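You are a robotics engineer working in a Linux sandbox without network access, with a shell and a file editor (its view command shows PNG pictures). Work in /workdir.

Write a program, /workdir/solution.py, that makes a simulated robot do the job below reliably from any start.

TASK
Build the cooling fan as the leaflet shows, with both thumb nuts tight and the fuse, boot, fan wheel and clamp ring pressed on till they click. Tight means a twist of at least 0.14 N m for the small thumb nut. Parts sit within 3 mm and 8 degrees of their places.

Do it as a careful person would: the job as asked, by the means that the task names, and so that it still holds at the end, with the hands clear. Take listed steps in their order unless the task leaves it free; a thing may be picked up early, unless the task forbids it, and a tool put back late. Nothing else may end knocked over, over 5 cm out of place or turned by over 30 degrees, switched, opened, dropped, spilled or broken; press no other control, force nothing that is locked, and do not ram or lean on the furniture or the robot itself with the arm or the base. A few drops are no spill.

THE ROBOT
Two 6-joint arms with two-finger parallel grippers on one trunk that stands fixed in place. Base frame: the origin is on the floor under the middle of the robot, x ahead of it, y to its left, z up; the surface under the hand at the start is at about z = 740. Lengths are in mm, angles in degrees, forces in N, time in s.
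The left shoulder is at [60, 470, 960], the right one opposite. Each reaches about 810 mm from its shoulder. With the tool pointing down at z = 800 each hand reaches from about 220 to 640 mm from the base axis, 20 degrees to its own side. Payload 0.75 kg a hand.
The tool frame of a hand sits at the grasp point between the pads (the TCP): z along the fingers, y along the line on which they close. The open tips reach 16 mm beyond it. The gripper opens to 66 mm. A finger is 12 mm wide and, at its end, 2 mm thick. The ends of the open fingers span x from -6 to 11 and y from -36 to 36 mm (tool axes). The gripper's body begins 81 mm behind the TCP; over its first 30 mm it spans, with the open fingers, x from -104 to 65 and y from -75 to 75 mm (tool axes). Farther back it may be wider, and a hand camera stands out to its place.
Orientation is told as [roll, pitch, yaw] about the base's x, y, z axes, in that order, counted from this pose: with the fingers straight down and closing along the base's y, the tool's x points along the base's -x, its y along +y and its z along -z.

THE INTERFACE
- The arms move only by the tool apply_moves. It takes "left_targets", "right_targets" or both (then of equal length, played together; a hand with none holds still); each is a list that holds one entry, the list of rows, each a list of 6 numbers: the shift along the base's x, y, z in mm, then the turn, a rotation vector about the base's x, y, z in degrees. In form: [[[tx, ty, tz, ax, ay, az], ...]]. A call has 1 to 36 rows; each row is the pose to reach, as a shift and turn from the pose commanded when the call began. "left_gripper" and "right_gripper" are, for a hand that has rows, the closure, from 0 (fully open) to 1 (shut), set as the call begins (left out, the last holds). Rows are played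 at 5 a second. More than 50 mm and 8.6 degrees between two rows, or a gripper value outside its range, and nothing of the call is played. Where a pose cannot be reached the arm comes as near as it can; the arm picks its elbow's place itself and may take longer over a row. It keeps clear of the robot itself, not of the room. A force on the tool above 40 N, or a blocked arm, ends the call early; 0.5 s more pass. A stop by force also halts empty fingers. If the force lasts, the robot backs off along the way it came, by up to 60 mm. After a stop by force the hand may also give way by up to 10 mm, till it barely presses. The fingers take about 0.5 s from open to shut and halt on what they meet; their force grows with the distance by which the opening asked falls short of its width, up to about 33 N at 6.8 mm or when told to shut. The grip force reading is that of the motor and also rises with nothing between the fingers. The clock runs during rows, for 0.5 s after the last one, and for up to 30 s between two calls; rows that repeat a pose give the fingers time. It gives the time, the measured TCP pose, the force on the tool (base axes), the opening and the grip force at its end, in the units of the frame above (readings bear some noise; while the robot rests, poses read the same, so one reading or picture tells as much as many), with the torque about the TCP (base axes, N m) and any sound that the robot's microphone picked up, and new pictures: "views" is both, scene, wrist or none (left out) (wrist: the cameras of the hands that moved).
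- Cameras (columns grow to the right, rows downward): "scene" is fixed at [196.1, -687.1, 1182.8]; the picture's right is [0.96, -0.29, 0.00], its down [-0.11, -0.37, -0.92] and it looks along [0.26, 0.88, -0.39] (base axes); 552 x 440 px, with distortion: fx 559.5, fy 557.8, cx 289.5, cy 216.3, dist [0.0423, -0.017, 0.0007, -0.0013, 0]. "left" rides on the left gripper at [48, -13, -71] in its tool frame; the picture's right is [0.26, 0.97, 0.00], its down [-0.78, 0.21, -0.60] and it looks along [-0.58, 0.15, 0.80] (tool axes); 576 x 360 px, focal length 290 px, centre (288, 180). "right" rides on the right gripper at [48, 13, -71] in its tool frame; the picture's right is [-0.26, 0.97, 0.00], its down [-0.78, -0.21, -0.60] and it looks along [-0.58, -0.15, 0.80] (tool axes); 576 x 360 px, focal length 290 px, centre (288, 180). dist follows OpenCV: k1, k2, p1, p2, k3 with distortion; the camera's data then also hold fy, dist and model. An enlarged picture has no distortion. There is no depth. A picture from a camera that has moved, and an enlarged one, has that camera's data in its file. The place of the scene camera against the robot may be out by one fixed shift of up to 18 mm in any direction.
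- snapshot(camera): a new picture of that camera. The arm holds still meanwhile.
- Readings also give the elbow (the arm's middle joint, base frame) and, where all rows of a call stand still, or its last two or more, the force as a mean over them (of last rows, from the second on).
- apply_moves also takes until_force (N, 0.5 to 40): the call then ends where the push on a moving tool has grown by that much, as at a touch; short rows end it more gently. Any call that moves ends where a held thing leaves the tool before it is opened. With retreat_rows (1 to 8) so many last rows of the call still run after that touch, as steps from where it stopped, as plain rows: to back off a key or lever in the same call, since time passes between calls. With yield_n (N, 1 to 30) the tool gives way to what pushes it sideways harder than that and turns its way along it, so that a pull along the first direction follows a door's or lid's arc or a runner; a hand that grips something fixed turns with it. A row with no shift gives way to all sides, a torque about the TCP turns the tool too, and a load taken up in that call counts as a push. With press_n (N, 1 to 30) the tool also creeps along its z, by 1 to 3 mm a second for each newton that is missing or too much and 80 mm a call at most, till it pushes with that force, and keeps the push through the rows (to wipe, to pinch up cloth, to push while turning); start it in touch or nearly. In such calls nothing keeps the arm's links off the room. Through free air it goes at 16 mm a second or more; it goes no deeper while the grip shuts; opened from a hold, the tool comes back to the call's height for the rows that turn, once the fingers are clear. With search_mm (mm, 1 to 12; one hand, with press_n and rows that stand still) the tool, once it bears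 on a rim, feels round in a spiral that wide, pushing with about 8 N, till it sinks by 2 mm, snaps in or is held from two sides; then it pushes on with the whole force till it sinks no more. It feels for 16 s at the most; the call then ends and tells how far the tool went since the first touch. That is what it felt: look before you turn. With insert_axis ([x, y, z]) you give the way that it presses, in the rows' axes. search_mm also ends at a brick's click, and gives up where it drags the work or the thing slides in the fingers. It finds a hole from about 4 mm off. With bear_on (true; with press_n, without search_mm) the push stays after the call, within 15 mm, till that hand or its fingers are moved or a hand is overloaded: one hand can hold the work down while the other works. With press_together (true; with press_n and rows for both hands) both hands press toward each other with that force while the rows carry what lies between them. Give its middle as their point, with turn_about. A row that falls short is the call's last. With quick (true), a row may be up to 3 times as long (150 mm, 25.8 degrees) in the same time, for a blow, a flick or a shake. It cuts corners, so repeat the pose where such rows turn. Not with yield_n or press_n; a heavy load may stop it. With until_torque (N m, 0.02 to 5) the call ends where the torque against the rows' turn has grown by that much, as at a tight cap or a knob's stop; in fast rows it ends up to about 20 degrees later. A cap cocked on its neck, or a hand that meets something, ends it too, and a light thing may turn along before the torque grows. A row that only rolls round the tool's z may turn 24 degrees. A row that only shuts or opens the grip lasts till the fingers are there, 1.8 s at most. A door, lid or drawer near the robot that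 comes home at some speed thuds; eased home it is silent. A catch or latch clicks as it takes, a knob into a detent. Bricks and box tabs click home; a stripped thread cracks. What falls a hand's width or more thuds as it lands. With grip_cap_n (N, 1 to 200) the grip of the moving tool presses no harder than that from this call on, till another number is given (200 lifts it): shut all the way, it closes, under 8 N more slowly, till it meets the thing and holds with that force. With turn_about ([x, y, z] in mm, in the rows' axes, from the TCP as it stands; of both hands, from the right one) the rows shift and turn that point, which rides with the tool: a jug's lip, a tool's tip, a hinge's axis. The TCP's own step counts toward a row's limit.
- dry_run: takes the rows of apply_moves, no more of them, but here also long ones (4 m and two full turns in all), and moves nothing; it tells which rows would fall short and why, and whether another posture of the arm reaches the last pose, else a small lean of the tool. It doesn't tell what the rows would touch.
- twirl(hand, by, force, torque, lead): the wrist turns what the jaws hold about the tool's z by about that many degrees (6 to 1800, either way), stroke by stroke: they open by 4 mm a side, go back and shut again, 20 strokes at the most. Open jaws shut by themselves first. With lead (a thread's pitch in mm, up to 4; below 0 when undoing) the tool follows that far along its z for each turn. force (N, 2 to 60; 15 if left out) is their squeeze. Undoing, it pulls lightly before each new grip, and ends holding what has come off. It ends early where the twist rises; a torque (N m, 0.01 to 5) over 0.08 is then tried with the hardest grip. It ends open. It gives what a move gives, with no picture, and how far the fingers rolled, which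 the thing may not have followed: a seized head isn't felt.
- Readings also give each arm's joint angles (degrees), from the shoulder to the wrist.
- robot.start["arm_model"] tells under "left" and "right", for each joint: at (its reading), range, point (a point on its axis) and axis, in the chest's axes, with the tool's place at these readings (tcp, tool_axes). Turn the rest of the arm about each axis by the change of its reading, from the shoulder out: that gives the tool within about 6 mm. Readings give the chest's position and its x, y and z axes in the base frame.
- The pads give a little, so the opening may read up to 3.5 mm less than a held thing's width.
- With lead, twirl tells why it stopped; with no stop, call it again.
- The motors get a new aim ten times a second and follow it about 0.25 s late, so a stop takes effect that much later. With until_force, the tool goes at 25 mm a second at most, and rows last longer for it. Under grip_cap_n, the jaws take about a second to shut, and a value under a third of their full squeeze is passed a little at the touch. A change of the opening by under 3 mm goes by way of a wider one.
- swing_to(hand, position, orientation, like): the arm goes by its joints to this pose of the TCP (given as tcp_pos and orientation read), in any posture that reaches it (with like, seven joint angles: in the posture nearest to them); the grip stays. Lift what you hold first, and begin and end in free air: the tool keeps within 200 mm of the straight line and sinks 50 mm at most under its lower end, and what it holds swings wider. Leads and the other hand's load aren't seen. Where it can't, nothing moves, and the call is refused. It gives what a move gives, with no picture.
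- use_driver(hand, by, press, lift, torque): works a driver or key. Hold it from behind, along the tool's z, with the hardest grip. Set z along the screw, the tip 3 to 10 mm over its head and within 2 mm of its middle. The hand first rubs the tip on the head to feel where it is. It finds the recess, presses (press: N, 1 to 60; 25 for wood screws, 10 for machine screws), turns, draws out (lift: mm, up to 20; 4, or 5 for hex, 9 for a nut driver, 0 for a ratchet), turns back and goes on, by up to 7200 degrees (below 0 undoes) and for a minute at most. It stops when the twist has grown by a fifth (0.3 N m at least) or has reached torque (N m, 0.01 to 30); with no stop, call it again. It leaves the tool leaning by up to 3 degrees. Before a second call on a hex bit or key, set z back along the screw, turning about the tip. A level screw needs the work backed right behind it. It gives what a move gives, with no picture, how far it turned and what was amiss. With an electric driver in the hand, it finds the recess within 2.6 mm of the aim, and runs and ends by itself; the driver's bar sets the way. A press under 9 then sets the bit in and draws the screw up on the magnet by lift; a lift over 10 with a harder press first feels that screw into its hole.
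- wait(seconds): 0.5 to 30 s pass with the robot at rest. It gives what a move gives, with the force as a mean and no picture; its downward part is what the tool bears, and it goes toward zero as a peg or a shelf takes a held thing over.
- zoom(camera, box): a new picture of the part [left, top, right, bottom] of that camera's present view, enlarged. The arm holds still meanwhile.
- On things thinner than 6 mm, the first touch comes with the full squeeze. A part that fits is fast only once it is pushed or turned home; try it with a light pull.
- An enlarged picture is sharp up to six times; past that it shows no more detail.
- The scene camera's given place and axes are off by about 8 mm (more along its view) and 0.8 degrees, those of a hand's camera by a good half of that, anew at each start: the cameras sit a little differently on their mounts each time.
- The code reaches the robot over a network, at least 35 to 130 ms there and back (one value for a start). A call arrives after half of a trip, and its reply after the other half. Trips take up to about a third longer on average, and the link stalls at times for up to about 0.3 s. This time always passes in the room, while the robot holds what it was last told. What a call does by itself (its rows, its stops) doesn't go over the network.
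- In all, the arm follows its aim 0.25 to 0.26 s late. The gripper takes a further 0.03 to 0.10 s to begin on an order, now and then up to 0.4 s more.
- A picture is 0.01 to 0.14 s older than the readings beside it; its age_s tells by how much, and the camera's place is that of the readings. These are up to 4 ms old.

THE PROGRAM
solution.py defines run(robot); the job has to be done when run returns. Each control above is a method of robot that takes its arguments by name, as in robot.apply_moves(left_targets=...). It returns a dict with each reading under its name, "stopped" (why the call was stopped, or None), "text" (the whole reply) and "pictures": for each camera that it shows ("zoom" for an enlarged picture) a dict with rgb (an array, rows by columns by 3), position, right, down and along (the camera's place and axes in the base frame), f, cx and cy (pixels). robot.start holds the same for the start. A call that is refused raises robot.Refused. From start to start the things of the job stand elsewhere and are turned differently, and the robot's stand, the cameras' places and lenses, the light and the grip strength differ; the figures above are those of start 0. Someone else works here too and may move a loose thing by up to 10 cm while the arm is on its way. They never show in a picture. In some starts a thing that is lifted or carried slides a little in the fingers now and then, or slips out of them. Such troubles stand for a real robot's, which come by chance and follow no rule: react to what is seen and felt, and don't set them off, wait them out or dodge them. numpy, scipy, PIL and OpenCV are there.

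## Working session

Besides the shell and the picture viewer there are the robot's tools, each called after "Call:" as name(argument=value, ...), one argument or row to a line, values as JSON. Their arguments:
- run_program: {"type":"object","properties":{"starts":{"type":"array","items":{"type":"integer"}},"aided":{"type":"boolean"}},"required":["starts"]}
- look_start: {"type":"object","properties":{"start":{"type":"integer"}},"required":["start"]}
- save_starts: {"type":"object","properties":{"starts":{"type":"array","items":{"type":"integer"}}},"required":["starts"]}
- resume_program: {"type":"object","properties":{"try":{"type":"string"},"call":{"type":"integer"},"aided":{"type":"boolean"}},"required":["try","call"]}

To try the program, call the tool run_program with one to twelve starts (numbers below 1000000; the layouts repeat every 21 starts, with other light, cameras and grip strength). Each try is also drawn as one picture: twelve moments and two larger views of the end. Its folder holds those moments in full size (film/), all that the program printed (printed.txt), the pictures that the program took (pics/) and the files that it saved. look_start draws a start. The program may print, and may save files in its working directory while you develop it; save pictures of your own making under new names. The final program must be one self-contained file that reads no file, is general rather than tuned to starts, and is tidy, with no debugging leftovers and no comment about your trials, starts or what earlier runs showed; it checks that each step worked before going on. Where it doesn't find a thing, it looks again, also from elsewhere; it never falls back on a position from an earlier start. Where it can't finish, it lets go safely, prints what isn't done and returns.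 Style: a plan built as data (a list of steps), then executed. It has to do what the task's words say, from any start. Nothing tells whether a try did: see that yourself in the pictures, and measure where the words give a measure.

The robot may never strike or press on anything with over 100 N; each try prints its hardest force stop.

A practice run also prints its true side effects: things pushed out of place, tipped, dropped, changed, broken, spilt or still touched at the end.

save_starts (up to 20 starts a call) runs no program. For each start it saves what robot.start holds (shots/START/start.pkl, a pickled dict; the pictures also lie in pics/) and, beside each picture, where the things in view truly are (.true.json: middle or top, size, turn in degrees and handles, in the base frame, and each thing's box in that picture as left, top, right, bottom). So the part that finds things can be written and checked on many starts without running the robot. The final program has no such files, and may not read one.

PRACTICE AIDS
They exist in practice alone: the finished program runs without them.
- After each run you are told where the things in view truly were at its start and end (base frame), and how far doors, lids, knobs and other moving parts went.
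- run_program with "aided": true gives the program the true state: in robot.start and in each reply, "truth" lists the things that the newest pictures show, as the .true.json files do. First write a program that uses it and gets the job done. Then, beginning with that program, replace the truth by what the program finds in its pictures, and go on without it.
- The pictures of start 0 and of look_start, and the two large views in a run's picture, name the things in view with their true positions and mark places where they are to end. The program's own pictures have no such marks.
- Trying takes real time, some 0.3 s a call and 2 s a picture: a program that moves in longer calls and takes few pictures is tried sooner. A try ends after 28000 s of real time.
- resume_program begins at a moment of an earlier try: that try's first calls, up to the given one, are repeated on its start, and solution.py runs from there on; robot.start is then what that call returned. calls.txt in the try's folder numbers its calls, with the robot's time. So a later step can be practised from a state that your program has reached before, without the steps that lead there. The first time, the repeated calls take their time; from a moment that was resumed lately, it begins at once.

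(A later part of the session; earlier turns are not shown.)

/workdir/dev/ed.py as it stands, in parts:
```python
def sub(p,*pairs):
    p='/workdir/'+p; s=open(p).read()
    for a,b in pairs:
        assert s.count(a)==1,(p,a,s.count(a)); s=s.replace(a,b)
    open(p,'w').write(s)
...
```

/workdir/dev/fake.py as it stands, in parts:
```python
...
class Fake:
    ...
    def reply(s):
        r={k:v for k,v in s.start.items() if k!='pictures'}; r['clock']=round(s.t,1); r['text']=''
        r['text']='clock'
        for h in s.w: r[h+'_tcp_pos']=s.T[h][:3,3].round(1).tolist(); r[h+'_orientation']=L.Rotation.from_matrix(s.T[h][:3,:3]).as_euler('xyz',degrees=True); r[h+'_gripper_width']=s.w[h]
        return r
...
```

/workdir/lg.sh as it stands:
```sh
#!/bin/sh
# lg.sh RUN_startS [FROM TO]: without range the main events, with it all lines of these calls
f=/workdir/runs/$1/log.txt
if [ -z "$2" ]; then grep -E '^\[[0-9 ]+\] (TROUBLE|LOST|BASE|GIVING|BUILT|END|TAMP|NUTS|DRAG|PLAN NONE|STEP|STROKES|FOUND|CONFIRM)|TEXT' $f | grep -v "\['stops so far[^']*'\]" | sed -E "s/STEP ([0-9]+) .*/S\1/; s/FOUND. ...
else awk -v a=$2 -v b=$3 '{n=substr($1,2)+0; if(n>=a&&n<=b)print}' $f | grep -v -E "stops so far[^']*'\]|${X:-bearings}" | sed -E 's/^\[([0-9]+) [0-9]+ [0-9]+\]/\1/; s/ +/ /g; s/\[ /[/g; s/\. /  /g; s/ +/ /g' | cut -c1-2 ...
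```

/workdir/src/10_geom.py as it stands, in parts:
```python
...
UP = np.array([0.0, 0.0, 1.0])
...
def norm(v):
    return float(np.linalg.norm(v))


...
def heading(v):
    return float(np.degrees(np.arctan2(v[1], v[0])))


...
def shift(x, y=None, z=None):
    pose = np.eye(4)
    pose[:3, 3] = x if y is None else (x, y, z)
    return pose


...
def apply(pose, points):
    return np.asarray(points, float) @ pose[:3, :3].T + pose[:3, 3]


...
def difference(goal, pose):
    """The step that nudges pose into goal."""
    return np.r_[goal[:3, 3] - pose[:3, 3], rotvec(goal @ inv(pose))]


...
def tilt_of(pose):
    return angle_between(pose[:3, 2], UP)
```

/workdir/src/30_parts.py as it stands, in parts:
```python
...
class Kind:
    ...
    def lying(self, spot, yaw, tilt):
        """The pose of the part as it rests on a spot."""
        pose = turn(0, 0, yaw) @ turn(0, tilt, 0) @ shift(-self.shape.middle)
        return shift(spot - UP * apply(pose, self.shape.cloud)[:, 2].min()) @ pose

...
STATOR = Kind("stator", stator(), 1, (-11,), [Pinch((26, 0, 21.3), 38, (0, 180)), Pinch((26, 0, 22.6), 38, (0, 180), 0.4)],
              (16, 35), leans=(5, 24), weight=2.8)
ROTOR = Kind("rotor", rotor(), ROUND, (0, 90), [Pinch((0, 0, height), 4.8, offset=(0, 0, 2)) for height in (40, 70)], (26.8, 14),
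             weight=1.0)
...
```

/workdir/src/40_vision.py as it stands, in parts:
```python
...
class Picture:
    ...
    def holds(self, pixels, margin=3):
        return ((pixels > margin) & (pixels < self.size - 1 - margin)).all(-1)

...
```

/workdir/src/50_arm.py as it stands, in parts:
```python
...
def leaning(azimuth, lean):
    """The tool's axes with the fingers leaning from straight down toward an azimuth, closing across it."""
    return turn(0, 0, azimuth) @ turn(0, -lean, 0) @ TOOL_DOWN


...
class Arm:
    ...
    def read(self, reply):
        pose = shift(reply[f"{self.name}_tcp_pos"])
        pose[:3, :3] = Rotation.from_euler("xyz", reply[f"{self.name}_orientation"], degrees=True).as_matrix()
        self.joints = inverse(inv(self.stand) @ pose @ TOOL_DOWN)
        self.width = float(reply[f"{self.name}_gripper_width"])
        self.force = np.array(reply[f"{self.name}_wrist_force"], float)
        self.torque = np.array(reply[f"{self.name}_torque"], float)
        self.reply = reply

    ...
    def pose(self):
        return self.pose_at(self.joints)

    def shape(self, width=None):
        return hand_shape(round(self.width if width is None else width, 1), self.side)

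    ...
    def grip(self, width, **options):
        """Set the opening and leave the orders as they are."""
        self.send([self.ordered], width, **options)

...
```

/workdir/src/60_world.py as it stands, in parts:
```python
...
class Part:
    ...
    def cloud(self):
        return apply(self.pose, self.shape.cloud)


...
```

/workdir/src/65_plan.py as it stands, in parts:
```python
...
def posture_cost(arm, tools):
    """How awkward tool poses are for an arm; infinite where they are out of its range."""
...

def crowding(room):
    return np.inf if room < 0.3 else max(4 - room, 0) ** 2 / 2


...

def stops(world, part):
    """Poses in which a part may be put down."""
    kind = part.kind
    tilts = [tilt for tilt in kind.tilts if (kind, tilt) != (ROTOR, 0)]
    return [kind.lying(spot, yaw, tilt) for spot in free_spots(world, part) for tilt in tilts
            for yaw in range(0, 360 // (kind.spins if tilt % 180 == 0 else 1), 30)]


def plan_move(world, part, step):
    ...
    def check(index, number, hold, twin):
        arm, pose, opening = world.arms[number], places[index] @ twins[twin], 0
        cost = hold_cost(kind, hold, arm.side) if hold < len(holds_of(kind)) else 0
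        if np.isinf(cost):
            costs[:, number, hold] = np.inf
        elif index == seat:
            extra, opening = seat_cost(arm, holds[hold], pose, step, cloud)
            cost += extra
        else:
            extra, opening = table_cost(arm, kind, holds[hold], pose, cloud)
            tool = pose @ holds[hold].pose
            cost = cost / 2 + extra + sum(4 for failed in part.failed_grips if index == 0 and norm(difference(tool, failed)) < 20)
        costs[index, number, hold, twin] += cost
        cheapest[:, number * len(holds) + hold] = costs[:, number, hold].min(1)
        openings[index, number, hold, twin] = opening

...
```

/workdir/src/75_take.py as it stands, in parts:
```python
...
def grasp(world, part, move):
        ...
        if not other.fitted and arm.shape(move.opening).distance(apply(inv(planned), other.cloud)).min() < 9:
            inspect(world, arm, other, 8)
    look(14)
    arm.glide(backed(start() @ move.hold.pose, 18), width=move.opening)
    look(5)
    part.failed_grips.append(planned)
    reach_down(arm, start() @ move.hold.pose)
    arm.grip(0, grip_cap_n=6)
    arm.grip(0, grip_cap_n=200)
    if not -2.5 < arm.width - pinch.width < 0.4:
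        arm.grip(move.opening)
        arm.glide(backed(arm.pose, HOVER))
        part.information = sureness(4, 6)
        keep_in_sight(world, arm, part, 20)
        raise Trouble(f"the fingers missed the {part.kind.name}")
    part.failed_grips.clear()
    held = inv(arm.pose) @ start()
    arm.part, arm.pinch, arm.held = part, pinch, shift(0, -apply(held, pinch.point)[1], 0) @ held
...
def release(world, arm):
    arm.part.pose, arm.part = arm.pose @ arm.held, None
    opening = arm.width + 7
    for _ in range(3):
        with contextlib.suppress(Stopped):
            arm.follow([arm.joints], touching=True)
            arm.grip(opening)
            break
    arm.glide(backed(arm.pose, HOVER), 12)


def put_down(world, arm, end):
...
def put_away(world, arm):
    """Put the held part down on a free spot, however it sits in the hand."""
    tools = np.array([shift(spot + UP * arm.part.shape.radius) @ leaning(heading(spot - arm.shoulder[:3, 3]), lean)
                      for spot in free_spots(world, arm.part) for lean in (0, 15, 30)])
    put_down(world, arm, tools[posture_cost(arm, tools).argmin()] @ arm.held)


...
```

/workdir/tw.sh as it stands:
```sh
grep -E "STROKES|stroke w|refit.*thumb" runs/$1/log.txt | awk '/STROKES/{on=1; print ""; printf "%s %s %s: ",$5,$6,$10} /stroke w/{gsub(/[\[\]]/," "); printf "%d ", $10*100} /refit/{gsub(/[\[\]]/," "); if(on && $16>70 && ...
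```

```bash
cd /workdir; X='bearings|edge|wiggle' N=70 ./lg.sh 039_start16 666 745 | cut -c1-220
```

```text
673 travel left [-12 6 103 -4 76 64.] True
686 travel left [5 -17 129 -3 74 76.] True
699 travel left [13 12 96 -4 78 62.] True
711 refit o079 fan wheel sc 0.80 sh 1.00 gr 0.9 [-46.8 -307.4 -10.6] tilt 4 [0 -4.3] yaw 45.7 moved [-0.3 -0.9 0.6 -0.3 0.2 -0.1] TRUE d[0 -2 1.] T4 Y179 z[-15 34.]
711 refit o080 fan wheel sc 0.75 sh 0.92 gr 1.1 [-46.3 -305.7 -12.7] tilt 4 [0 -4.1] yaw 45.5 moved [0.2 0.7 -1.5 -0.5 0.2 -0.3] TRUE d[1 -0 -1.] T4 Y179 z[-15 34.]
711 refit o081 gold bracket sc 0.69 sh 1.00 gr 0.0 [-175.9 -62.1 -12 ] tilt 0 [-0.1 -0.3] yaw -2.9 moved [-1 -0.2 -0.1 0.3 -0.1 0 ] TRUE d[-1 -0 0.] T0 Y-93 z[-12 9.]
711 refit o082 gold bracket sc 0.63 sh 1.00 gr -1.2 [-175.8 -60.7 -11.9] tilt 1 [-1 -0.7] yaw -2.8 moved [-0.9 1.2 0 0.7 -1 0.2] TRUE d[-1 1 1.] T0 Y-93 z[-12 9.]
711 refit o083 gold bracket sc 0.63 sh 1.00 gr -1.3 [-176 -63.1 -12.1] tilt 1 [0.6 0.9] yaw -2.8 moved [-1 -1.2 -0.2 -0.9 0.6 0.2] TRUE d[-1 -1 0.] T0 Y-93 z[-12 9.]
711 refit o084 thumb nut sc 0.70 sh 1.00 gr -0.2 [-61.8 -133.9 0.9] tilt 0 [-0.4 0.1] yaw -98.9 moved [0.4 0.1 -0.1 0.4 -1 0 ] TRUE d[0 -1 1.] T0 Y83 z[0 19.]
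711 refit o085 thumb nut sc 0.73 sh 1.00 gr -0.7 [-62.3 -133.4 0.7] tilt 1 [0.9 0.8] yaw -98.7 moved [-0 0.6 -0.3 -0.2 0.4 -0 ] TRUE d[-0 -0 1.] T0 Y83 z[0 19.]
711 refit o086 thumb nut sc 0.72 sh 1.00 gr -0.3 [-62.2 -133.8 0.8] tilt 2 [-0.3 1.6] yaw -98.7 moved [0 0.2 -0.2 -1 -0.8 0 ] TRUE d[-0 -1 1.] T0 Y83 z[0 19.]
711 refit o087 thumb nut sc 0.66 sh 1.00 gr -0.2 [43.6 -296.4 -11.3] tilt 1 [-0.3 -0.5] yaw -149.3 moved [-0.3 -0.3 -0.3 -1.6 0.9 -0 ] TRUE d[2 -2 1.] T0 Y79 z[-12 7.]
711 refit o088 thumb nut sc 0.69 sh 1.00 gr 0.1 [43.5 -296.1 -11.1] tilt 1 [-0.7 -0.9] yaw -151.2 moved [-0.4 0.1 -0.1 -1.3 0.5 -0 ] TRUE d[1 -1 1.] T0 Y79 z[-12 7.]
711 refit o089 fuse sc 0.84 sh 1.00 gr -0.4 [-90.2 33.8 0.1] tilt 1 [0.3 0.5] yaw 76.7 moved [0.4 -0.1 -0.4 -0.5 -0.1 0.2] TRUE d[-0 -0 1.] T0 Y-14 z[0 17.]
711 refit o090 fuse sc 0.81 sh 1.00 gr -0.5 [-90.5 34.3 0.4] tilt 2 [0.2 -1.5] yaw 76.2 moved [0.2 0.4 -0.1 1.5 -0.3 -0.3] TRUE d[-0 0 1.] T0 Y-14 z[0 17.]
711 refit o091 fuse sc 0.84 sh 1.00 gr -1.1 [-89.3 33.5 0.5] tilt 2 [-0.8 1.6] yaw 75.3 moved [1.4 -0.3 -0.1 -1.6 -1.3 -1.1] TRUE d[1 -0 1.] T0 Y-14 z[0 17.]
711 refit o092 boot sc 0.85 sh 1.00 gr 1.0 [-120.2 -101.1 1 ] tilt 2 [0.9 -1.7] yaw -88.5 moved [-0.8 -0.1 1.5 1.7 0.9 0.2] TRUE d[-0 -1 2.] T0 Y-89 z[0 17.]
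711 refit o093 boot sc 0.78 sh 1.00 gr 0.9 [-120.3 -100.7 1.2] tilt 4 [-0.8 -3.5] yaw -90.2 moved [-0.8 0.3 1.7 3.5 -0.7 -1.6] TRUE d[-0 -1 2.] T0 Y-89 z[0 17.]
711 refit o094 boot sc 0.83 sh 1.00 gr -0.2 [-120.7 -100.3 0.4] tilt 2 [-0.2 -1.5] yaw -91.2 moved [-1.3 0.7 0.9 1.5 -0.2 -2.5] TRUE d[-1 -0 1.] T0 Y-89 z[0 17.]
711 refit o095 clamp ring sc 0.88 sh 1.00 gr 0.4 [-216.9 -223.7 -9.9] tilt 2 [-1.7 1.6] yaw -57.4 moved [0.4 -0.3 0.3 -1.3 -1.1 -0 ] TRUE d[-0 -2 3.] T0 Y65 z[-12 -3.]
711 refit o096 clamp ring sc 0.81 sh 1.00 gr -0.4 [-217.3 -222.7 -10.1] tilt 1 [0.7 0.5] yaw -57.2 moved [-0.1 0.7 0.1 -0.2 1.3 -0 ] TRUE d[-0 -1 2.] T0 Y65 z[-12 -3.]
711 refit o097 clamp ring sc 0.77 sh 1.00 gr -1.3 [-216.9 -222 -10.9] tilt 2 [-2.2 -0.4] yaw -57.3 moved [0.4 1.4 -0.7 0.7 -1.5 0 ] TRUE d[-0 -0 2.] T0 Y65 z[-12 -3.]
711 refit o098 rotor sc 0.68 sh 1.00 gr 0.0 [92 -133 1.1] tilt 2 [-0.8 -1.6] yaw -10.4 moved [0.2 0.2 1 1.4 -0.5 0 ] TRUE d[0 -1 1.] T0 Y131 z[0 82.]
711 refit o099 collar sc 0.76 sh 1.00 gr 1.8 [-126.7 66.7 2.1] tilt 0 [-0.4 0.2] yaw 66.5 moved [0.1 1.6 1.2 -1.2 0.3 -0 ] TRUE d[-1 2 2.] T0 Y59 z[0 8.]
711 refit o100 collar sc 0.71 sh 1.00 gr 1.6 [-126.3 66.5 1.8] tilt 1 [-1 0.5] yaw 66.4 moved [0.5 1.4 0.9 -1.5 -0.3 -0 ] TRUE d[-0 2 2.] T0 Y59 z[0 8.]
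711 refit o101 collar sc 0.74 sh 1.00 gr 1.3 [-126.7 64.1 1.4] tilt 2 [0.1 -1.5] yaw 66.5 moved [0.1 -0.9 0.5 0.5 0.7 0 ] TRUE d[-1 -1 1.] T0 Y59 z[0 8.]
712 travel left [-8 33 72 -4 79 5.] True
716 travel left [0 32 76 -5 76 55.] True
719 CONFIRM stator [84 290 18.] True 0.51
719 FOUND stator [84 290 17.] T29 MISSING []
720 CHECKPOINT 5
720 PLAN stator [84 290 17.] T29 left (26, 0, 21.3) az -45 lean 37 -> [-12 0 40.] T0 az 0 lean 25 [-41 53 53 22 57 -52.] 4.0 0.4s
721 travel left [3 42 79 -41 43 22.] True
724 refit o102 stator sc 0.75 sh 0.77 gr -0.2 [66.5 283.8 9 ] tilt 29 [0.3 28 ] yaw 0.3 moved [-0.9 0 1.8 -0.1 0.4 -0.1] TRUE d[-0 1 2.] T29 Y-90 z[-19 54.]
725 glide [86.4 305.1 55.9] miss [1.1 -0.5 -0.2 0.2 -0.1 0 ] F [-6 0 1.]
727 refit o103 stator sc 0.74 sh 0.80 gr -1.3 [65.9 284.3 9.5] tilt 29 [-0.3 28.1] yaw 0.4 moved [-0.6 0.5 0.6 -0.1 -0.7 0.1] TRUE d[-1 1 3.] T29 Y-90 z[-19 54.]
728 glide [88.6 302.3 43 ] miss [0.3 0.5 -0.8 -0.2 0.2 0.1] F [0 -0 3.]
730 grip 0.0 -> 37.9 5.7 moved [-0.1 0.1 -1.2 0 0 0.4]
731 grip 0.0 -> 37.9 20.0 moved [-0 0 -0.1 -0 0 0.1]
732 glide [89.8 301.1 48.4] miss [-2 -0.5 0.5 -0.2 0.3 0.1] F [9 0 -7.]
733 glide [87.8 300.6 72.9] miss [0.9 -1 2.3 -0.1 -0 -0.1] F [2 -1 -7.]
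736 refit o104 stator sc 0.71 sh 0.81 gr -1.7 [65.3 282.7 46.6] tilt 29 [-0.6 27.9] yaw 0.7 moved [0.2 -0.2 -0.4 0.5 -0.3 0.4] TRUE d[-2 2 2.] T29 Y-89 z[18 92.]
737 CHECKPOINT 5
737 PLAN stator [82 289 58.] T29 left (26, 0, 21.3) az -45 lean 38 -> [-12 0 40.] T0 az 0 lean 25 [-41 54 52 22 57 -53.] 4.0 0.1s
738 travel left [-41 50 47 20 66 -49.] True
739 travel right [32 46 56 33 62 -66.] True
744 refit o105 stator sc 0.59 sh 0.81 gr -2.5 [-14.9 -0.3 106.1] tilt 1 [1.2 0.3] yaw 0.6 moved [-1 -0.5 1 -0.3 1 0.3] TRUE d[-2 -0 1.] T1 Y-89 z[96 136.]
```

```bash
cd /workdir; X='bearings|wiggle|travel|CHECK' N=75 ./lg.sh 039_start16 1104 1240 | cut -c1-200
```

```text
1106 refit o166 stator sc 0.70 sh 0.97 gr 0.5 [-11.9 0.4 40.4] tilt 0 [-0.1 0.3] yaw -0.2 moved [-1 0.7 0.4 -0.3 -0.1 -0.2] TRUE d[1 -1 1.] T0 Y-90 z[32 71.]
1106 check_seat -> 0.6635421624483016
1106 STEP 6 set the rotor into the stator
1107 PLAN rotor [92 -133 41.] T0 right (0, 0, 70) az 37 lean 55 -> [-11 -0 30.] T0 az 44 lean 55 [52 65 36 -16 25 17.] 0.0 0.2s
1111 refit o167 rotor sc 0.66 sh 0.24 gr -1.7 [96.3 -131.2 -0.3] tilt 0 [-0 0.] yaw -10.5 moved [4.4 2 -0.4 -0.3 0.3 -0 ] TRUE d[5 2 -0.] T0 Y131 z[0 82.]
1112 glide [84.1 -140.5 94.8] miss [-0.3 1 -1.8 -0.2 0.2 0.2] F [-10 -8 2.]
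1114 refit o168 rotor sc 0.85 sh 0.34 gr 1.6 [94.3 -132.4 -0.1] tilt 2 [2.1 1.2] yaw -5.3 moved [-2 -1.2 0.3 -1.2 2.1 -0 ] TRUE d[5 1 -0.] T0 Y131 z[0 82.]
1115 glide [90.1 -136.1 82.7] miss [0.8 -0.1 -0.5 -0.1 -0.1 -0.2] F [-10 -8 2.]
1116 edge [99.4 -130 70.1] [0.4 -0.6 -0 ] p0 F [-5 -3 2] 18.5
1117 edge [98.5 -129.2 69.3] [0.6 -0.1 0.1] p0 F [-4 -3 2] 18.5
1118 grip 0.0 -> 4.3 7.4 moved [-0.1 -0.7 -0.7 0 0.1 -0 ]
1119 grip 0.0 -> 4.1 20.0 moved [0.1 -0.1 -0.1 0 0 0.1]
1120 glide [91.6 -135.4 88.7] miss [-1.2 -0.1 -1 -0.4 0.5 0.2] F [8 7 -5.]
1121 glide [90.4 -135.5 111.8] miss [1 -0.4 1.7 0.1 -0.2 -0.3] F [0 0 -5.]
1124 refit o169 rotor sc 0.78 sh 0.55 gr 3.1 [95.3 -132.7 35.5] tilt 4 [-3.3 -2.5] yaw 37.0 moved [-1.6 -1.1 -0.7 2.8 -3.5 0 ] TRUE d[1 -1 -1.] T1 Y134 z[35 118.]
1125 PLAN rotor [93 -134 77.] T4 right (0, 0, 70) az -140 lean 46 -> [-200 -381 3.] T90 az -91 lean 39 [54 53 76 -25 85 -27.] 18.8 0.2s
1129 refit o170 rotor sc 0.73 sh 0.92 gr 1.5 [-199.8 -372.1 -3.6] tilt 62 [-0 50.5] yaw 121.8 moved [0.2 8.9 -34.4 28.2 0 -0 ] TRUE d[1 -3 1.] T61 Y-175 z[-20 51.]
1130 glide [-199.9 -301.8 32.3] miss [0.1 1.1 1.8 0.2 -0 0 ] F [1 -1 -4.]
1131 edge [-199.4 -370.8 0.6] [0.8 0.3 -0.4] p0 F [2 2 -3] 4.3
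1132 edge [-198.9 -370.3 -1.9] [1.3 0.3 -0.2] p0 F [3 5 1] 4.3
1133 edge [-199.7 -371.4 -4.2] [1.3 0.4 -0.1] p0 F [2 4 0] 4.3
1134 edge [-200.2 -371.3 -4.6] [1.4 0.5 -0.2] p0 F [2 4 2] 4.3
1135 edge [-199.8 -373.8 -9.4] [0.5 0.2 0.3] p0 F [-2 -1 2] 4.3
1137 grip 11.3 -> 11.3 0.0 moved [-0.1 -0.7 -0.6 -0 -0.2 0 ]
1138 glide [-199.9 -290.6 63.5] miss [0.2 -0.6 -0.1 0.3 0.2 -0.2] F [1 -0 -4.]
1141 refit o171 rotor sc 0.76 sh 1.00 gr 1.1 [-200.2 -369.5 2.3] tilt 90 [0.1 57.3] yaw 179.9 moved [-0.3 4.3 6.3 -28.2 0.1 -0 ] TRUE d[1 -3 -1.] T90 Y180 z[-15 21.]
1142 PLAN rotor [-200 -328 2.] T90 right (0, 0, 70) az -90 lean 29 -> [-11 -0 30.] T0 az 44 lean 60 [52 63 43 -26 15 27.] 0.0 0.1s
1145 refit o172 rotor sc 0.80 sh 0.74 gr 0.8 [-200.1 -369.4 3 ] tilt 90 [-0 57.3] yaw -179.5 moved [0.1 0.1 0.7 -0.1 0 0.1] TRUE d[1 -3 -0.] T90 Y180 z[-15 21.]
1146 glide [-200.1 -286.2 28.1] miss [0.7 -0.4 -0.6 0 -0 -0.3] F [0 1 1.]
1149 refit o173 rotor sc 0.82 sh 0.62 gr 1.0 [-199.8 -369.3 3.3] tilt 90 [-0.2 57.3] yaw 178.4 moved [0.3 0.1 0.4 0.4 0 0.2] TRUE d[1 -3 1.] T90 Y180 z[-15 21.]
1150 glide [-200 -289.9 14.4] miss [1 -0.6 -0.7 -0.1 -0.1 0.1] F [1 1 2.]
1151 edge [-199.9 -300.9 0.9] [0.1 -0.1 0.2] p0 F [1 2 2] 18.5
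1152 grip 0.0 -> 4.8 5.7 moved [-1.6 -0.4 -2.2 0.2 0.2 0 ]
1153 grip 0.0 -> 4.8 5.9 moved [-0 -0.1 -0.1 -0.1 0 0 ]
1154 glide [-201.6 -291.9 18.1] miss [0.4 -0.2 1.1 -0.1 0 0 ] F [4 7 -5.]
1155 glide [-201.2 -292 43.9] miss [-0.3 -0.2 1 0.1 0.1 0.1] F [6 6 -5.]
1158 refit o174 rotor sc 0.79 sh 1.00 gr 1.5 [-200.4 -346.9 -10.8] tilt 39 [-1.1 35.8] yaw 89.2 moved [0.8 22.9 -51.1 51.4 0.3 1.1] TRUE d[1 -3 1.] T41 Y-171 z[-22 63.]
1159 PLAN NONE rotor [-200.6 -347.1 -10.6] tilt 39 [-1.1 35.8] yaw 89.2
1163 refit o175 rotor sc 0.75 sh 0.96 gr -2.7 [-285.2 -122 -9.1] tilt 5 [-2 -4.3] yaw 63.1 moved [5.2 13.5 6.7 12.1 -5.1 0 ] TRUE d[-2 -3 3.] T5 Y165 z[-13 71.]
1164 glide [-279.1 -119.2 57.3] miss [-1.7 0.1 -1.7 -0.1 0.2 0.2] F [-4 -9 2.]
1165 edge [-288.9 -137.5 -10.8] [-0.2 0.1 0.3] p0 F [-6 -10 3] 4.8
1166 edge [-287.9 -137 -13.3] [-0.5 0 0.2] p0 F [-4 -6 6] 4.3
1167 edge [-287.6 -136.8 -13.4] [-0.5 -0 0.1] p0 F [-4 -7 8] 4.3
1168 edge [-287.1 -136.8 -15.5] [-0.4 -0.2 0 ] p0 F [0 2 8] 4.3
1170 grip 11.3 -> 11.3 0.0 moved [0.9 -3 -5.4 -0.7 -0.1 -0.1]
1171 glide [-276 -116 86.9] miss [-0.3 -1.1 -1.6 -0.3 0.2 0.3] F [-0 0 -4.]
1174 refit o176 rotor sc 0.30 sh 1.00 gr -4.5 [-297.4 -150.6 -13.7] tilt 9 [3.2 7.9] yaw 60.8 moved [-10.3 -13.8 -1.9 0.4 0.2 -0.1] TRUE d[13 23 24.] T90 Y150 z[-16 22.]
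1174 inspect -> False
1174 LOST rotor [-285 -131 29.]
1174 TROUBLE Trouble("the rotor isn't where it was") ['carry_out', 'action', 'fit_part', 'put_away', 'put_down', 'keep_in_sight']
1216 refit o177 fan wheel sc 0.76 sh 1.00 gr 0.4 [-47.5 -307.8 -10.7] tilt 4 [-0.2 -4.3] yaw 45.4 moved [-0.9 -1.4 0.5 -0.3 -0 -0.4] TRUE d[-0 -2 1.] T4 Y179 z[-15 34.]
1216 refit o178 gold bracket sc 0.72 sh 1.00 gr -0.0 [-174.8 -62 -11.7] tilt 1 [-0.9 -0.6] yaw -2.6 moved [0.1 -0.1 0.2 0.6 -0.8 0.3] TRUE d[0 -0 1.] T0 Y-93 z[-12 9.]
1216 refit o179 gold bracket sc 0.83 sh 0.71 gr 0.0 [-174.5 -63.9 -11.8] tilt 2 [-2.2 0 ] yaw -2.9 moved [0.4 -2 0.2 -0.1 -2.1 0.1] TRUE d[0 -2 1.] T0 Y-93 z[-12 9.]
1216 refit o180 gold bracket sc 0.75 sh 0.54 gr 0.6 [-175.1 -61.9 -11.2] tilt 1 [-1 -0.3] yaw -2.6 moved [-0.2 -0 0.8 0.3 -1 0.4] TRUE d[-0 0 1.] T0 Y-93 z[-12 9.]
1216 refit o181 thumb nut sc 0.73 sh 1.00 gr -0.5 [-62.1 -135.1 0.6] tilt 1 [0.5 0.2] yaw -98.5 moved [0.1 -1.1 -0.4 0.4 -0.1 -0 ] TRUE d[-0 -2 1.] T0 Y83 z[0 19.]
1216 refit o182 thumb nut sc 0.71 sh 0.82 gr -0.7 [-61.7 -133.3 0.5] tilt 1 [-0.7 0 ] yaw -98.5 moved [0.5 0.7 -0.4 0.6 -1.2 0 ] TRUE d[0 -0 1.] T0 Y83 z[0 19.]
1216 refit o183 thumb nut sc 0.79 sh 1.00 gr -0.4 [43.1 -297.9 -11.6] tilt 0 [-0.4 0 ] yaw -151.2 moved [-0.8 -1.8 -0.6 -2.2 0.8 -0 ] TRUE d[1 -3 1.] T0 Y79 z[-12 7.]
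1216 refit o184 fuse sc 0.87 sh 1.00 gr 0.6 [-90.6 34.1 1.7] tilt 3 [-2.6 -0.9] yaw 78.0 moved [0.1 0.2 1.2 0.9 -3.1 1.5] TRUE d[-1 -0 2.] T0 Y-14 z[0 17.]
1216 refit o185 boot sc 0.87 sh 1.00 gr 0.9 [-119.7 -100.6 1 ] tilt 2 [-1.3 -1.6] yaw -87.2 moved [-0.3 0.4 1.4 1.6 -1.4 1.4] TRUE d[0 -1 1.] T0 Y-89 z[0 17.]
1216 refit o186 boot sc 0.81 sh 1.00 gr 0.9 [-119.9 -102.5 0.9] tilt 4 [-3 2.4] yaw -93.2 moved [-0.5 -1.5 1.3 -2.2 -3.1 -4.4] TRUE d[-0 -2 1.] T0 Y-89 z[0 17.]
1216 refit o187 boot sc 0.75 sh 0.59 gr 0.0 [-119.2 -100.3 -0.4] tilt 1 [-0.7 -1.3] yaw -89.1 moved [0.3 0.6 0.1 1.3 -0.7 -0.5] TRUE d[1 -1 0.] T0 Y-89 z[0 17.]
1216 refit o188 clamp ring sc 0.78 sh 1.00 gr -0.8 [-216.8 -222 -11.3] tilt 3 [-3 0.9] yaw -57.2 moved [0.5 1.4 -1.1 -0.7 -2.4 0 ] TRUE d[0 0 1.] T0 Y65 z[-12 -3.]
1216 refit o189 clamp ring sc 0.76 sh 1.00 gr -2.6 [-215.9 -224.3 -12.9] tilt 3 [-1.1 2.7] yaw -57.3 moved [1.4 -0.9 -2.7 -2.4 -0.4 -0 ] TRUE d[1 -2 -0.] T0 Y65 z[-12 -3.]
1216 refit o190 clamp ring sc 0.75 sh 1.00 gr -2.2 [-216 -222.7 -13.3] tilt 4 [-3.8 -0 ] yaw -57.2 moved [1.3 0.7 -3.1 0.3 -3.2 0 ] TRUE d[1 -1 -1.] T0 Y65 z[-12 -3.]
1216 refit o191 collar sc 0.84 sh 1.00 gr 1.9 [-127.6 64.6 3 ] tilt 2 [-2.1 -0.6] yaw 66.4 moved [-0.8 -0.5 2.2 -0.4 -1.5 -0 ] TRUE d[-2 -0 3.] T0 Y59 z[0 8.]
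1216 refit o192 collar sc 0.80 sh 1.00 gr 1.3 [-126.5 64.2 2 ] tilt 2 [-1.7 -0.8] yaw 66.4 moved [0.2 -0.9 1.1 -0.2 -1.1 -0 ] TRUE d[-1 -1 2.] T0 Y59 z[0 8.]
1216 FOUND rotor [-309 -169 5.] T90 MISSING []
1217 PLAN rotor [-309 -169 5.] T90 right (0, 0, 70) az 107 lean 38 -> [-11 -0 30.] T0 az 59 lean 65 [47 63 49 69 14 104.] 0.0 0.6s
1221 refit o193 rotor sc 0.75 sh 1.00 gr -1.1 [-288.2 -134.5 3 ] tilt 91 [-28.8 -49.5] yaw 150.3 moved [0.1 -0.8 -1.3 0.9 -0.5 -0 ] TRUE d[-1 -2 -0.] T90 Y150 z[-16 22.]
1222 glide [-317.8 -205.8 30.3] miss [0.7 -0.2 -2.2 -0.4 0 0.1] F [-3 -3 3.]
1224 refit o194 rotor sc 0.77 sh 0.90 gr -3.7 [-289.2 -138.3 4.8] tilt 89 [-28.7 -49.6] yaw 149.7 moved [-0.6 -2.9 1.3 -0.5 0.3 0.1] TRUE d[-2 -6 2.] T90 Y150 z[-16 22.]
1225 glide [-319.3 -202.5 17.2] miss [0.5 -0.3 -1.7 -0.3 -0 0.1] F [-2 -2 3.]
1226 edge [-324.4 -196.6 0.9] [-0.1 0.2 -0 ] p0 F [-1 -2 3] 19.2
1227 edge [-323.6 -195.4 2.6] [0.6 0.5 -0.1] p0 F [-2 -1 2] 19.2
1228 edge [-325.4 -197.2 2.1] [0.2 0.8 0.4] p0 F [-3 -2 2] 19.2
```

```bash
cd /workdir; python - <<'EOF'
exec(open('/workdir/dev/ed.py').read())
sub('src/50_arm.py',("""        self.force = np.array(reply[f"{self.name}_wrist_force"], float)
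""","""        self.squeeze = float(reply[f"{self.name}_grasp_force"])
        self.force = np.array(reply[f"{self.name}_wrist_force"], float)
"""))
sub('src/75_take.py',("""    arm.grip(0, grip_cap_n=200)
    if not -2.5""","""    for _ in range(3):
        arm.grip(0, grip_cap_n=200)
        if arm.squeeze > 12:
            break
    if not -2.5"""),
('''    """Put the held part down on a free spot, however it sits in the hand."""
    tools = np.array([shift(spot + UP * arm.part.shape.radius) @ leaning(heading(spot - arm.shoulder[:3, 3]), lean)
                      for spot in free_spots(world, arm.part) for lean in (0, 15, 30)])
    put_down(world, arm, tools[posture_cost(arm, tools).argmin()] @ arm.held)
''','''    """Put the held part down on a free spot, as nearly flat as it can be the way it sits in the hand."""
    part, middle = arm.part, apply(arm.held, arm.part.shape.middle)
    tools = np.array([shift(spot + UP * part.shape.radius) @ leaning(heading(spot - arm.shoulder[:3, 3]), lean) @ shift(-middle)
                      for spot in free_spots(world, part) for lean in range(-40, 51, 5)])
    topple = np.array([min(abs(tilt_of(tool @ arm.held) - abs(tilt)) for tilt in steady_tilts(part.kind)) for tool in tools])
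    put_down(world, arm, tools[(posture_cost(arm, tools) + topple / 4).argmin()] @ arm.held)
'''))
sub('src/65_plan.py',('''def stops(world, part):
    """Poses in which a part may be put down."""
    kind = part.kind
    tilts = [tilt for tilt in kind.tilts if (kind, tilt) != (ROTOR, 0)]
    return [kind.lying(spot, yaw, tilt) for spot in free_spots(world, part) for tilt in tilts
''','''def steady_tilts(kind):
    return [tilt for tilt in kind.tilts if (kind, tilt) != (ROTOR, 0)]


def stops(world, part):
    """Poses in which a part may be put down."""
    kind = part.kind
    return [kind.lying(spot, yaw, tilt) for spot in free_spots(world, part) for tilt in steady_tilts(kind)
'''),
('''def crowding(room):''','''def imbalance(kind, hold, pose):
    """How hard a part's weight would try to swing it in the fingers, beyond what they bear with ease."""
    lever = pose[:2, :3] @ (kind.shape.cloud.mean(0) - hold.pinch.point)
    return kind.weight * max(norm(lever) - 20, 0)


def crowding(room):'''),
('''            cost = cost / 2 + extra + sum(4 for failed in part.failed_grips if index == 0 and norm(difference(tool, failed)) < 20)
''','''            cost = cost / 2 + extra + imbalance(kind, holds[hold], pose) / 3
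            cost += sum(4 for failed in part.failed_grips if index == 0 and norm(difference(tool, failed)) < 20)
'''))
EOF
./build.sh dev/truth.py dev/harness.py; python dev/lint.py; cat dev/plans.py | head -40; cd dev; export OMP_NUM_THREADS=1; python - <<'EOF'
from lib import *
print(ROTOR.shape.cloud.mean(0), STATOR.shape.cloud.mean(0))
EOF
```

```text
2896 solution.py
undefined {}
unused [] long lines 4
import sys,time
from lib import *
def arrange(w):
    s=''
    for _ in range(8):
        arm,way=plan_drag(w)
        for p in w.resting():
            if is_behind(p,w.base) or arm and is_under(p,shift(way)@w.base):
                m=plan_move(w,p,None); s+='(%s %s)'%(p.kind.name[:4],m.arm.name[0]+'%d'%(180.5-tilt_of(m.start@m.hold.pose)) if m else 'NOWAY')
                if m: p.pose=m.end; break
        else:
            if not arm: return s
            w.place_base(shift(way)@w.base); s+='drag%s%d,%d'%(arm.name[0],*way[:2])
    return s+'LOOP'
if __name__=='__main__':
  for L in map(int,sys.argv[1:]):
    w=fakeworld(L); out=[]
    for st in PLAN:
        if st.action is arrange_bench: out.append(arrange(w))
        if not st.gates: continue
        p=[p for p in w.parts if p.kind is st.kind and not p.fitted][0]; t=time.time(); s=st.kind.name[:4]+':'
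        try:
            for _ in range(4):
                m=plan_move(w,p,st)
                if not m: raise Trouble('')
                p.pose=m.end; s+='%s%d>%d'%(m.arm.name[0].upper(),180.5-tilt_of(m.start@m.hold.pose),180.5-tilt_of(m.end@m.hold.pose))
                i=p.kind.pinches.index(m.hold.pinch); s+='p%d'%i if i else ''
                if m.is_last: s+='v%d'%m.let_go if m.let_go else ''; break
        except Trouble: s+='NOWAY'
        p.pose=w.base@st.seat; p.fitted=True; out.append(s+('(%ds)'%(time.time()-t) if time.time()-t>4 else ''))
    print(L,*out,flush=True)
[ 0.01 -0.   30.27] [20.92 -0.13  9.95]
```

```bash
cd /workdir/dev; export OMP_NUM_THREADS=1; (python plans.py 1 3 15 > /tmp/p1.txt &  python plans.py 5 18 17 > /tmp/p2.txt; wait); cat /tmp/p1.txt /tmp/p2.txt
```

```text
1 grom:L35>35 grom:R31>10R45>45(10s) silv:L45>45p1 dragr-25,-21 stat:L42>29R36>25v4 roto:R40>50 coll:L40>40v4 gold:R35>35 thum:R20>20 thum:R15>15 fuse:R30>30 boot:R30>30p4R45>45R25>25(8s) fan :R20>20 clam:R20>20
3 grom:L5>5 grom:L30>0L45>45(6s) silv:L15>15 (coll l30) stat:L15>20 roto:L25>65 coll:L15>15 gold:L15>15 thum:L5>5 thum:L15>15 fuse:R30>30L15>15 boot:L30>30 fan :L45>45 clam:R15>15L10>10
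15 grom:L15>15 grom:L30>30 silv:L30>30 (thum l40) stat:L24>35v12 roto:L20>20 coll:R25>25v4 gold:R30>30 thum:L15>15 thum:R25>25 fuse:R15>15p6L40>50L35>35(14s) boot:R35>35 fan :R25>25 clam:R25>25
5 grom:L30>30 grom:L40>40 silv:L35>35p1 dragr-26,-25(thum r40) stat:L50>50v20 roto:L30>60 coll:L30>30v4 gold:L40>40 thum:L25>25 thum:L40>40 fuse:R45>45p1 boot:R40>40 fan :R30>30 clam:R25>25
18 grom:L20>20 grom:L30>30 silv:L30>30p1 (gold l25)(boot l15)dragl-27,18 stat:L14>25v4 roto:L45>45 coll:L25>25v4 gold:L25>25 thum:L15>15 thum:R55>55 fuse:L40>40p1 boot:L25>25 fan :R50>50L20>20 clam:L20>20
17 grom:L0>0 grom:L10>10 silv:L15>15  stat:L19>20 roto:L5>5 coll:L5>5 gold:L10>10 thum:L5>5 thum:L10>10 fuse:L15>15 boot:L15>15 fan :R50>50 clam:R45>45
```

Call:
run_program(
  starts=[15,3],
  aided=true,
)

```text
start 15: the program ran to its end; ended at 1457 s after 1174 calls; force stops 0; side effects: none; picture: runs/040_start15/film.png
truly, at the start (base frame, mm): rubber grommet middle [366.0, -24.0, 757.0], turned -45.0 degrees; rubber grommet middle [317.0, 223.0, 745.0], turned 33.0 degrees; silver bearing bracket middle [487.0, 341.0, 746.0], turned 67.0 degrees; motor stator middle [390.0, 89.0, 770.0], turned 103.0 degrees; motor rotor middle [331.0, 172.0, 781.0], turned 72.0 degrees; nylon collar middle [519.0, -174.0, 756.0], turned -170.0 degrees; gold bearing bracket middle [365.0, -109.0, 758.0], turned 173.0 degrees; small thumb nut middle [624.0, 48.0, 761.0], turned -136.0 degrees; small thumb nut middle [610.0, -160.0, 761.0], turned -116.0 degrees; red thermal fuse middle [356.0, -204.0, 745.0], turned 1.0 degrees; blue terminal boot middle [479.0, -325.0, 748.0], turned 26.0 degrees; fan wheel middle [581.0, -284.0, 769.0], turned 65.0 degrees;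 clamp ring middle [406.0, -168.0, 756.0], turned -16.0 degrees; fan bracket middle [512.0, 10.0, 794.0], turned -90.0 degrees; fan job board middle [505.0, 10.0, 752.0], turned -90.0 degrees
truly, at the end (base frame, mm): rubber grommet middle [500.0, 42.0, 775.0], turned -11.0 degrees; rubber grommet middle [500.0, -22.0, 775.0], turned 134.0 degrees; silver bearing bracket middle [500.0, 9.0, 786.0], turned 90.0 degrees; motor stator middle [517.0, 10.0, 803.0], turned -89.0 degrees; motor rotor middle [500.0, 10.0, 823.0], turned 116.0 degrees; nylon collar middle [500.0, 9.0, 813.0], turned -136.0 degrees; gold bearing bracket middle [500.0, 10.0, 818.0], turned 90.0 degrees; small thumb nut middle [500.0, 42.0, 835.0], turned 153.0 degrees; small thumb nut middle [500.0, -22.0, 835.0], turned -121.0 degrees; red thermal fuse middle [538.0, 21.0, 824.0], turned -90.0 degrees; blue terminal boot middle [538.0, 0.0, 824.0], turned -90.0 degrees; fan wheel middle [500.0, 10.0, 863.0], turned -147.0 degrees; clamp ring middle [500.0, 10.0, 879.0], turned 34.0 degrees; fan bracket middle [512.0, 10.0, 794.0], turned -90.0 degrees; fan job board middle [505.0, 10.0, 752.0], turned -90.0 degrees
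built

start 3: the program ran to its end; ended at 199 s after 158 calls; force stops 0; side effects: none; picture: runs/040_start3/film.png
truly, at the start (base frame, mm): rubber grommet middle [539.0, 274.0, 757.0], turned -32.0 degrees; rubber grommet middle [503.0, 449.0, 748.0], turned 1.0 degrees; silver bearing bracket middle [297.0, 394.0, 746.0], turned 106.0 degrees; motor stator middle [383.0, 301.0, 761.0], turned -13.0 degrees; motor rotor middle [625.0, 504.0, 755.0], turned -177.0 degrees; nylon collar middle [667.0, 226.0, 756.0], turned 32.0 degrees; gold bearing bracket middle [403.0, 191.0, 758.0], turned -31.0 degrees; small thumb nut middle [405.0, 131.0, 751.0], turned -102.0 degrees; small thumb nut middle [381.0, 76.0, 749.0], turned -15.0 degrees; red thermal fuse middle [593.0, -101.0, 760.0], turned -179.0 degrees; blue terminal boot middle [367.0, -106.0, 748.0], turned -95.0 degrees; fan wheel middle [597.0, -9.0, 773.0], turned -48.0 degrees; clamp ring middle [575.0, -171.0, 744.0], turned 74.0 degrees; fan bracket middle [562.0, 160.0, 794.0], turned -90.0 degrees; fan job board middle [555.0, 160.0, 752.0], turned -90.0 degrees
truly, at the end (base frame, mm): rubber grommet middle [539.0, 274.0, 757.0], turned -32.0 degrees; rubber grommet middle [503.0, 449.0, 748.0], turned 1.0 degrees; silver bearing bracket middle [297.0, 394.0, 746.0], turned 106.0 degrees; motor stator middle [383.0, 301.0, 761.0], turned -13.0 degrees; motor rotor middle [625.0, 504.0, 755.0], turned -177.0 degrees; nylon collar middle [667.0, 226.0, 756.0], turned 32.0 degrees; gold bearing bracket middle [403.0, 191.0, 758.0], turned -31.0 degrees; small thumb nut middle [405.0, 131.0, 751.0], turned -102.0 degrees; small thumb nut middle [381.0, 76.0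, 749.0], turned -15.0 degrees; red thermal fuse middle [593.0, -101.0, 760.0], turned -179.0 degrees; blue terminal boot middle [367.0, -106.0, 748.0], turned -95.0 degrees; fan wheel middle [597.0, -9.0, 773.0], turned -48.0 degrees; clamp ring middle [575.0, -171.0, 744.0], turned 74.0 degrees; fan bracket middle [562.0, 160.0, 794.0], turned -90.0 degrees; fan job board middle [555.0, 160.0, 752.0], turned -90.0 degrees
giving up find the fan's base the right arm can't reach that far
```

```bash
cd /workdir; N=90 ./lg.sh 040_start15; sh tw.sh 040_start15; X='zzz' N=30 ./lg.sh 040_start3 0 30
```

```text
0 S0|23 S1|128 MISSING []|189 S2|246 S3|305 S4|306 DRAG over -14 None [0. 0. 0.] base [1.3 0.2] -0.0|341 DRAG over -14 None [0. 0. 0.] base [1.3 0.2] -0.0|341 S5|393 S6|446 S7|503 S8|562 S9|615 S10|616 STROKES left 17 az 7..-112 lean 25|683 NUTS [(42, 153.0, 826.0), (-160, -116.0, 752.0)]|683 S11|731 S12|732 STROKES right 15 az 97..-7 lean 25|823 NUTS [(42, 153.0, 826.0), (-22, -121.0, 826.0)]|823 S13|906 ['heard: snap']|921 S14|999 ['heard: snap']|1019 S15|1024 ('the fan wheel lies otherwise than it seemed') ['fit_part', 'pick', 'grasp', 'look']|1105 ['heard: snap']|1116 S16|1162 ['heard: snap']|1170 BUILT|1174 END sim 1732 pic 172 cpu 166|

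left 17 25: (z79.1) 11 10 6 10 (z78.1) 12 8 6 8 (z76.9) 11 15 5 7 (z75.7) 11 12 11 7 (z74.6) 8 17 19 26 (z74.) 27 26 (z78.8) (z78.6) 
right 15 25: (z78.2) 9 9 6 10 (z77.3) 6 11 6 9 (z76.4) 6 11 10 9 (z75.4) 8 9 8 7 (z74.5) 10 10 10 8 (z73.5) 25 15 9 12 (z73.5) 6 14 7 15 (z73.4) 16 14 15 
0 STEP 0 find the fan's base
4 travel left [-19 4 92 -11 78 36.] True
7 travel left [-42 2 105 2 56 -25.] True
10 travel left [-28 5 115 -14 38 20.] True
12 bearings left 0.69 [-3.95 -2.28 -3.67 2.77 -0.68 -1.15]
12 bearings left 0.67 [2.85 0.43 1.51 0.26 0.55 0.44]
12 bearings left 0.67 [0.94 -1.79 -1.29 -0.13 0.41 -0.21]
13 travel left [-8 -25 118 0 70 0.] True
13 TROUBLE Trouble("the right arm can't reach that far") ['carry_out', 'action', 'get_ready', 'calibrate', 'stand_back', 'travel']
18 travel left [-17 3 93 -14 78 37.] True
21 travel left [-41 0 107 -1 55 -24.] True
24 travel left [-26 3 117 -18 38 22.] True
26 bearings left 0.69 [0.36 -0.11 -0.76 0.01 -0.25 0.02]
26 bearings left 0.62 [0.89 0.27 1.53 0.1 0.3 -0.09]
26 bearings left 0.69 [0.68 -0.79 -0.75 -0.07 0.26 -0.02]
27 travel left [-8 -25 118 0 70 0.] True
27 TROUBLE Trouble("the right arm can't reach that far") ['carry_out', 'action', 'get_ready', 'calibrate', 'stand_back', 'travel']
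```

```bash
cd /workdir; X='bearings|edge|travel' N=60 ./lg.sh 040_start15 775 823; X='bearings|edge|travel' N=60 ./lg.sh 040_start15 662 683
```

```text
776 stroke w 20.7 T [0.22 -0.15 0.08] F [-8 -10 -0.] [-9.8 -33.6 89.9]
778 stroke w 20.9 T [0.14 -0.14 0.07] F [-9 -11 -1.] [-9.8 -33.5 89.5]
782 refit o079 thumb nut sc 0.66 sh 1.00 gr 0.9 [-11 -32.7 74.5] tilt 0 [0 -0.1] yaw 0.1 moved [-0 0 0 0.1 0 0 ] TRUE d[1 -1 0.] T0 Y21 z[75 94.]
783 stroke w 20.7 T [0.21 0.02 0.1 ] F [-8 -10 -0.] [-10.1 -33.9 89 ]
785 stroke w 20.9 T [0.16 -0.14 0.1 ] F [-5 -8 -0.] [-9.4 -34 88.7]
787 stroke w 20.7 T [0.1 0.02 0.1 ] F [-7 -9 1.] [-9.8 -33.9 89.6]
789 stroke w 20.9 T [0.22 0.04 0.08] F [-8 -11 0.] [-10.3 -33.9 88.2]
793 refit o080 thumb nut sc 0.66 sh 0.96 gr 1.4 [-11.1 -33.1 73.5] tilt 0 [0 0.2] yaw 0.1 moved [0 -0.1 -0.5 -0.2 0 -0 ] TRUE d[1 -1 0.] T0 Y-38 z[74 93.]
794 stroke w 20.7 T [0.23 -0.05 0.25] F [-9 -11 0.] [-9.9 -34.4 87.7]
796 stroke w 20.7 T [0.19 -0.08 0.15] F [-9 -12 1.] [-10.5 -34.3 88.4]
798 stroke w 20.7 T [0.13 -0.03 0.09] F [-8 -11 0.] [-9.7 -34.5 89.6]
800 stroke w 20.7 T [0.17 -0.04 0.12] F [-7 -10 1.] [-10.3 -34.3 88.3]
804 refit o081 thumb nut sc 0.64 sh 0.95 gr 1.2 [-11.2 -33.3 73.5] tilt 0 [0 0.1] yaw 0.1 moved [-0 -0 -0.5 -0.1 0 -0 ] TRUE d[1 -1 0.] T0 Y-118 z[74 93.]
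805 stroke w 20.7 T [0.05 -0.04 0.06] F [-5 -7 0.] [-9.3 -34.8 88.6]
807 stroke w 20.9 T [0.11 -0.1 0.14] F [-7 -9 0.] [-10.1 -34.8 88.2]
809 stroke w 20.9 T [-0.09 0.04 0.07] F [-1 -3 0.] [-9 -35.1 89.6]
811 stroke w 20.9 T [0.19 -0.06 0.15] F [-8 -10 0.] [-9.4 -34.7 88.4]
815 refit o082 thumb nut sc 0.65 sh 0.96 gr 1.2 [-11.3 -33.6 73.4] tilt 0 [0 0.2] yaw 0.1 moved [0 0 -0.6 -0.2 0 0 ] TRUE d[1 -2 -0.] T0 Y-120 z[74 93.]
816 stroke w 20.9 T [0.13 -0.05 0.16] F [-6 -10 0.] [-10.2 -35 88.6]
818 stroke w 20.9 T [0.12 -0.04 0.14] F [-7 -11 0.] [-10 -34.8 88.6]
820 stroke w 20.9 T [0.19 -0.03 0.15] F [-8 -12 2.] [-8.8 -34.8 89.2]
822 glide [-10.1 -43.5 143.6] miss [0.8 0.1 1.1 -0.1 -0.2 -0.2] F [4 3 -3.]
823 NUTS [(42, 153.0, 826.0), (-22, -121.0, 826.0)]
823 STEP 13 press the fuse on the left tab
662 stroke w 20.7 T [-0.07 -0.13 0.07] F [-13 10 2.] [-10.3 32 90.1]
666 refit o066 thumb nut sc 0.71 sh 1.00 gr 0.1 [-10 32.1 74.6] tilt 0 [-0.1 0 ] yaw 0.2 moved [0.1 -0.2 -0 -0 -0.1 -0 ] TRUE d[2 0 0.] T0 Y53 z[74 93.]
667 stroke w 20.7 T [-0.18 -0.24 0.08] F [-12 9 0.] [-10.8 31.8 89.9]
669 stroke w 20.7 T [0 -0.15 0.17] F [-9 6 -0.] [-10.3 32.2 88.4]
671 stroke w 20.9 T [-0.06 -0.07 0.19] F [-10 7 -0.] [-11.2 30.6 88.6]
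673 stroke w 20.9 T [-0.03 -0.18 0.26] F [-12 8 0.] [-11 31.3 88.8]
677 refit o067 thumb nut sc 0.70 sh 1.00 gr 0.0 [-9.9 31.9 74 ] tilt 0 [-0.2 -0.1] yaw 0.2 moved [0.1 -0.1 0 0.1 -0.2 -0 ] TRUE d[2 -0 1.] T0 Y155 z[74 93.]
678 stroke w 20.9 T [-0.15 -0.17 0.27] F [-12 8 -0.] [-10.9 31.2 88.1]
680 stroke w 20.9 T [-0.03 -0.1 0.26] F [-12 8 -1.] [-11.4 29.8 88 ]
682 glide [-21.9 30 143 ] miss [-0.1 0.2 1.2 -0.1 0.1 0.2] F [0 -0 -3.]
683 NUTS [(42, 153.0, 826.0), (-160, -116.0, 752.0)]
683 STEP 11 start a thumb nut on the right stud
```

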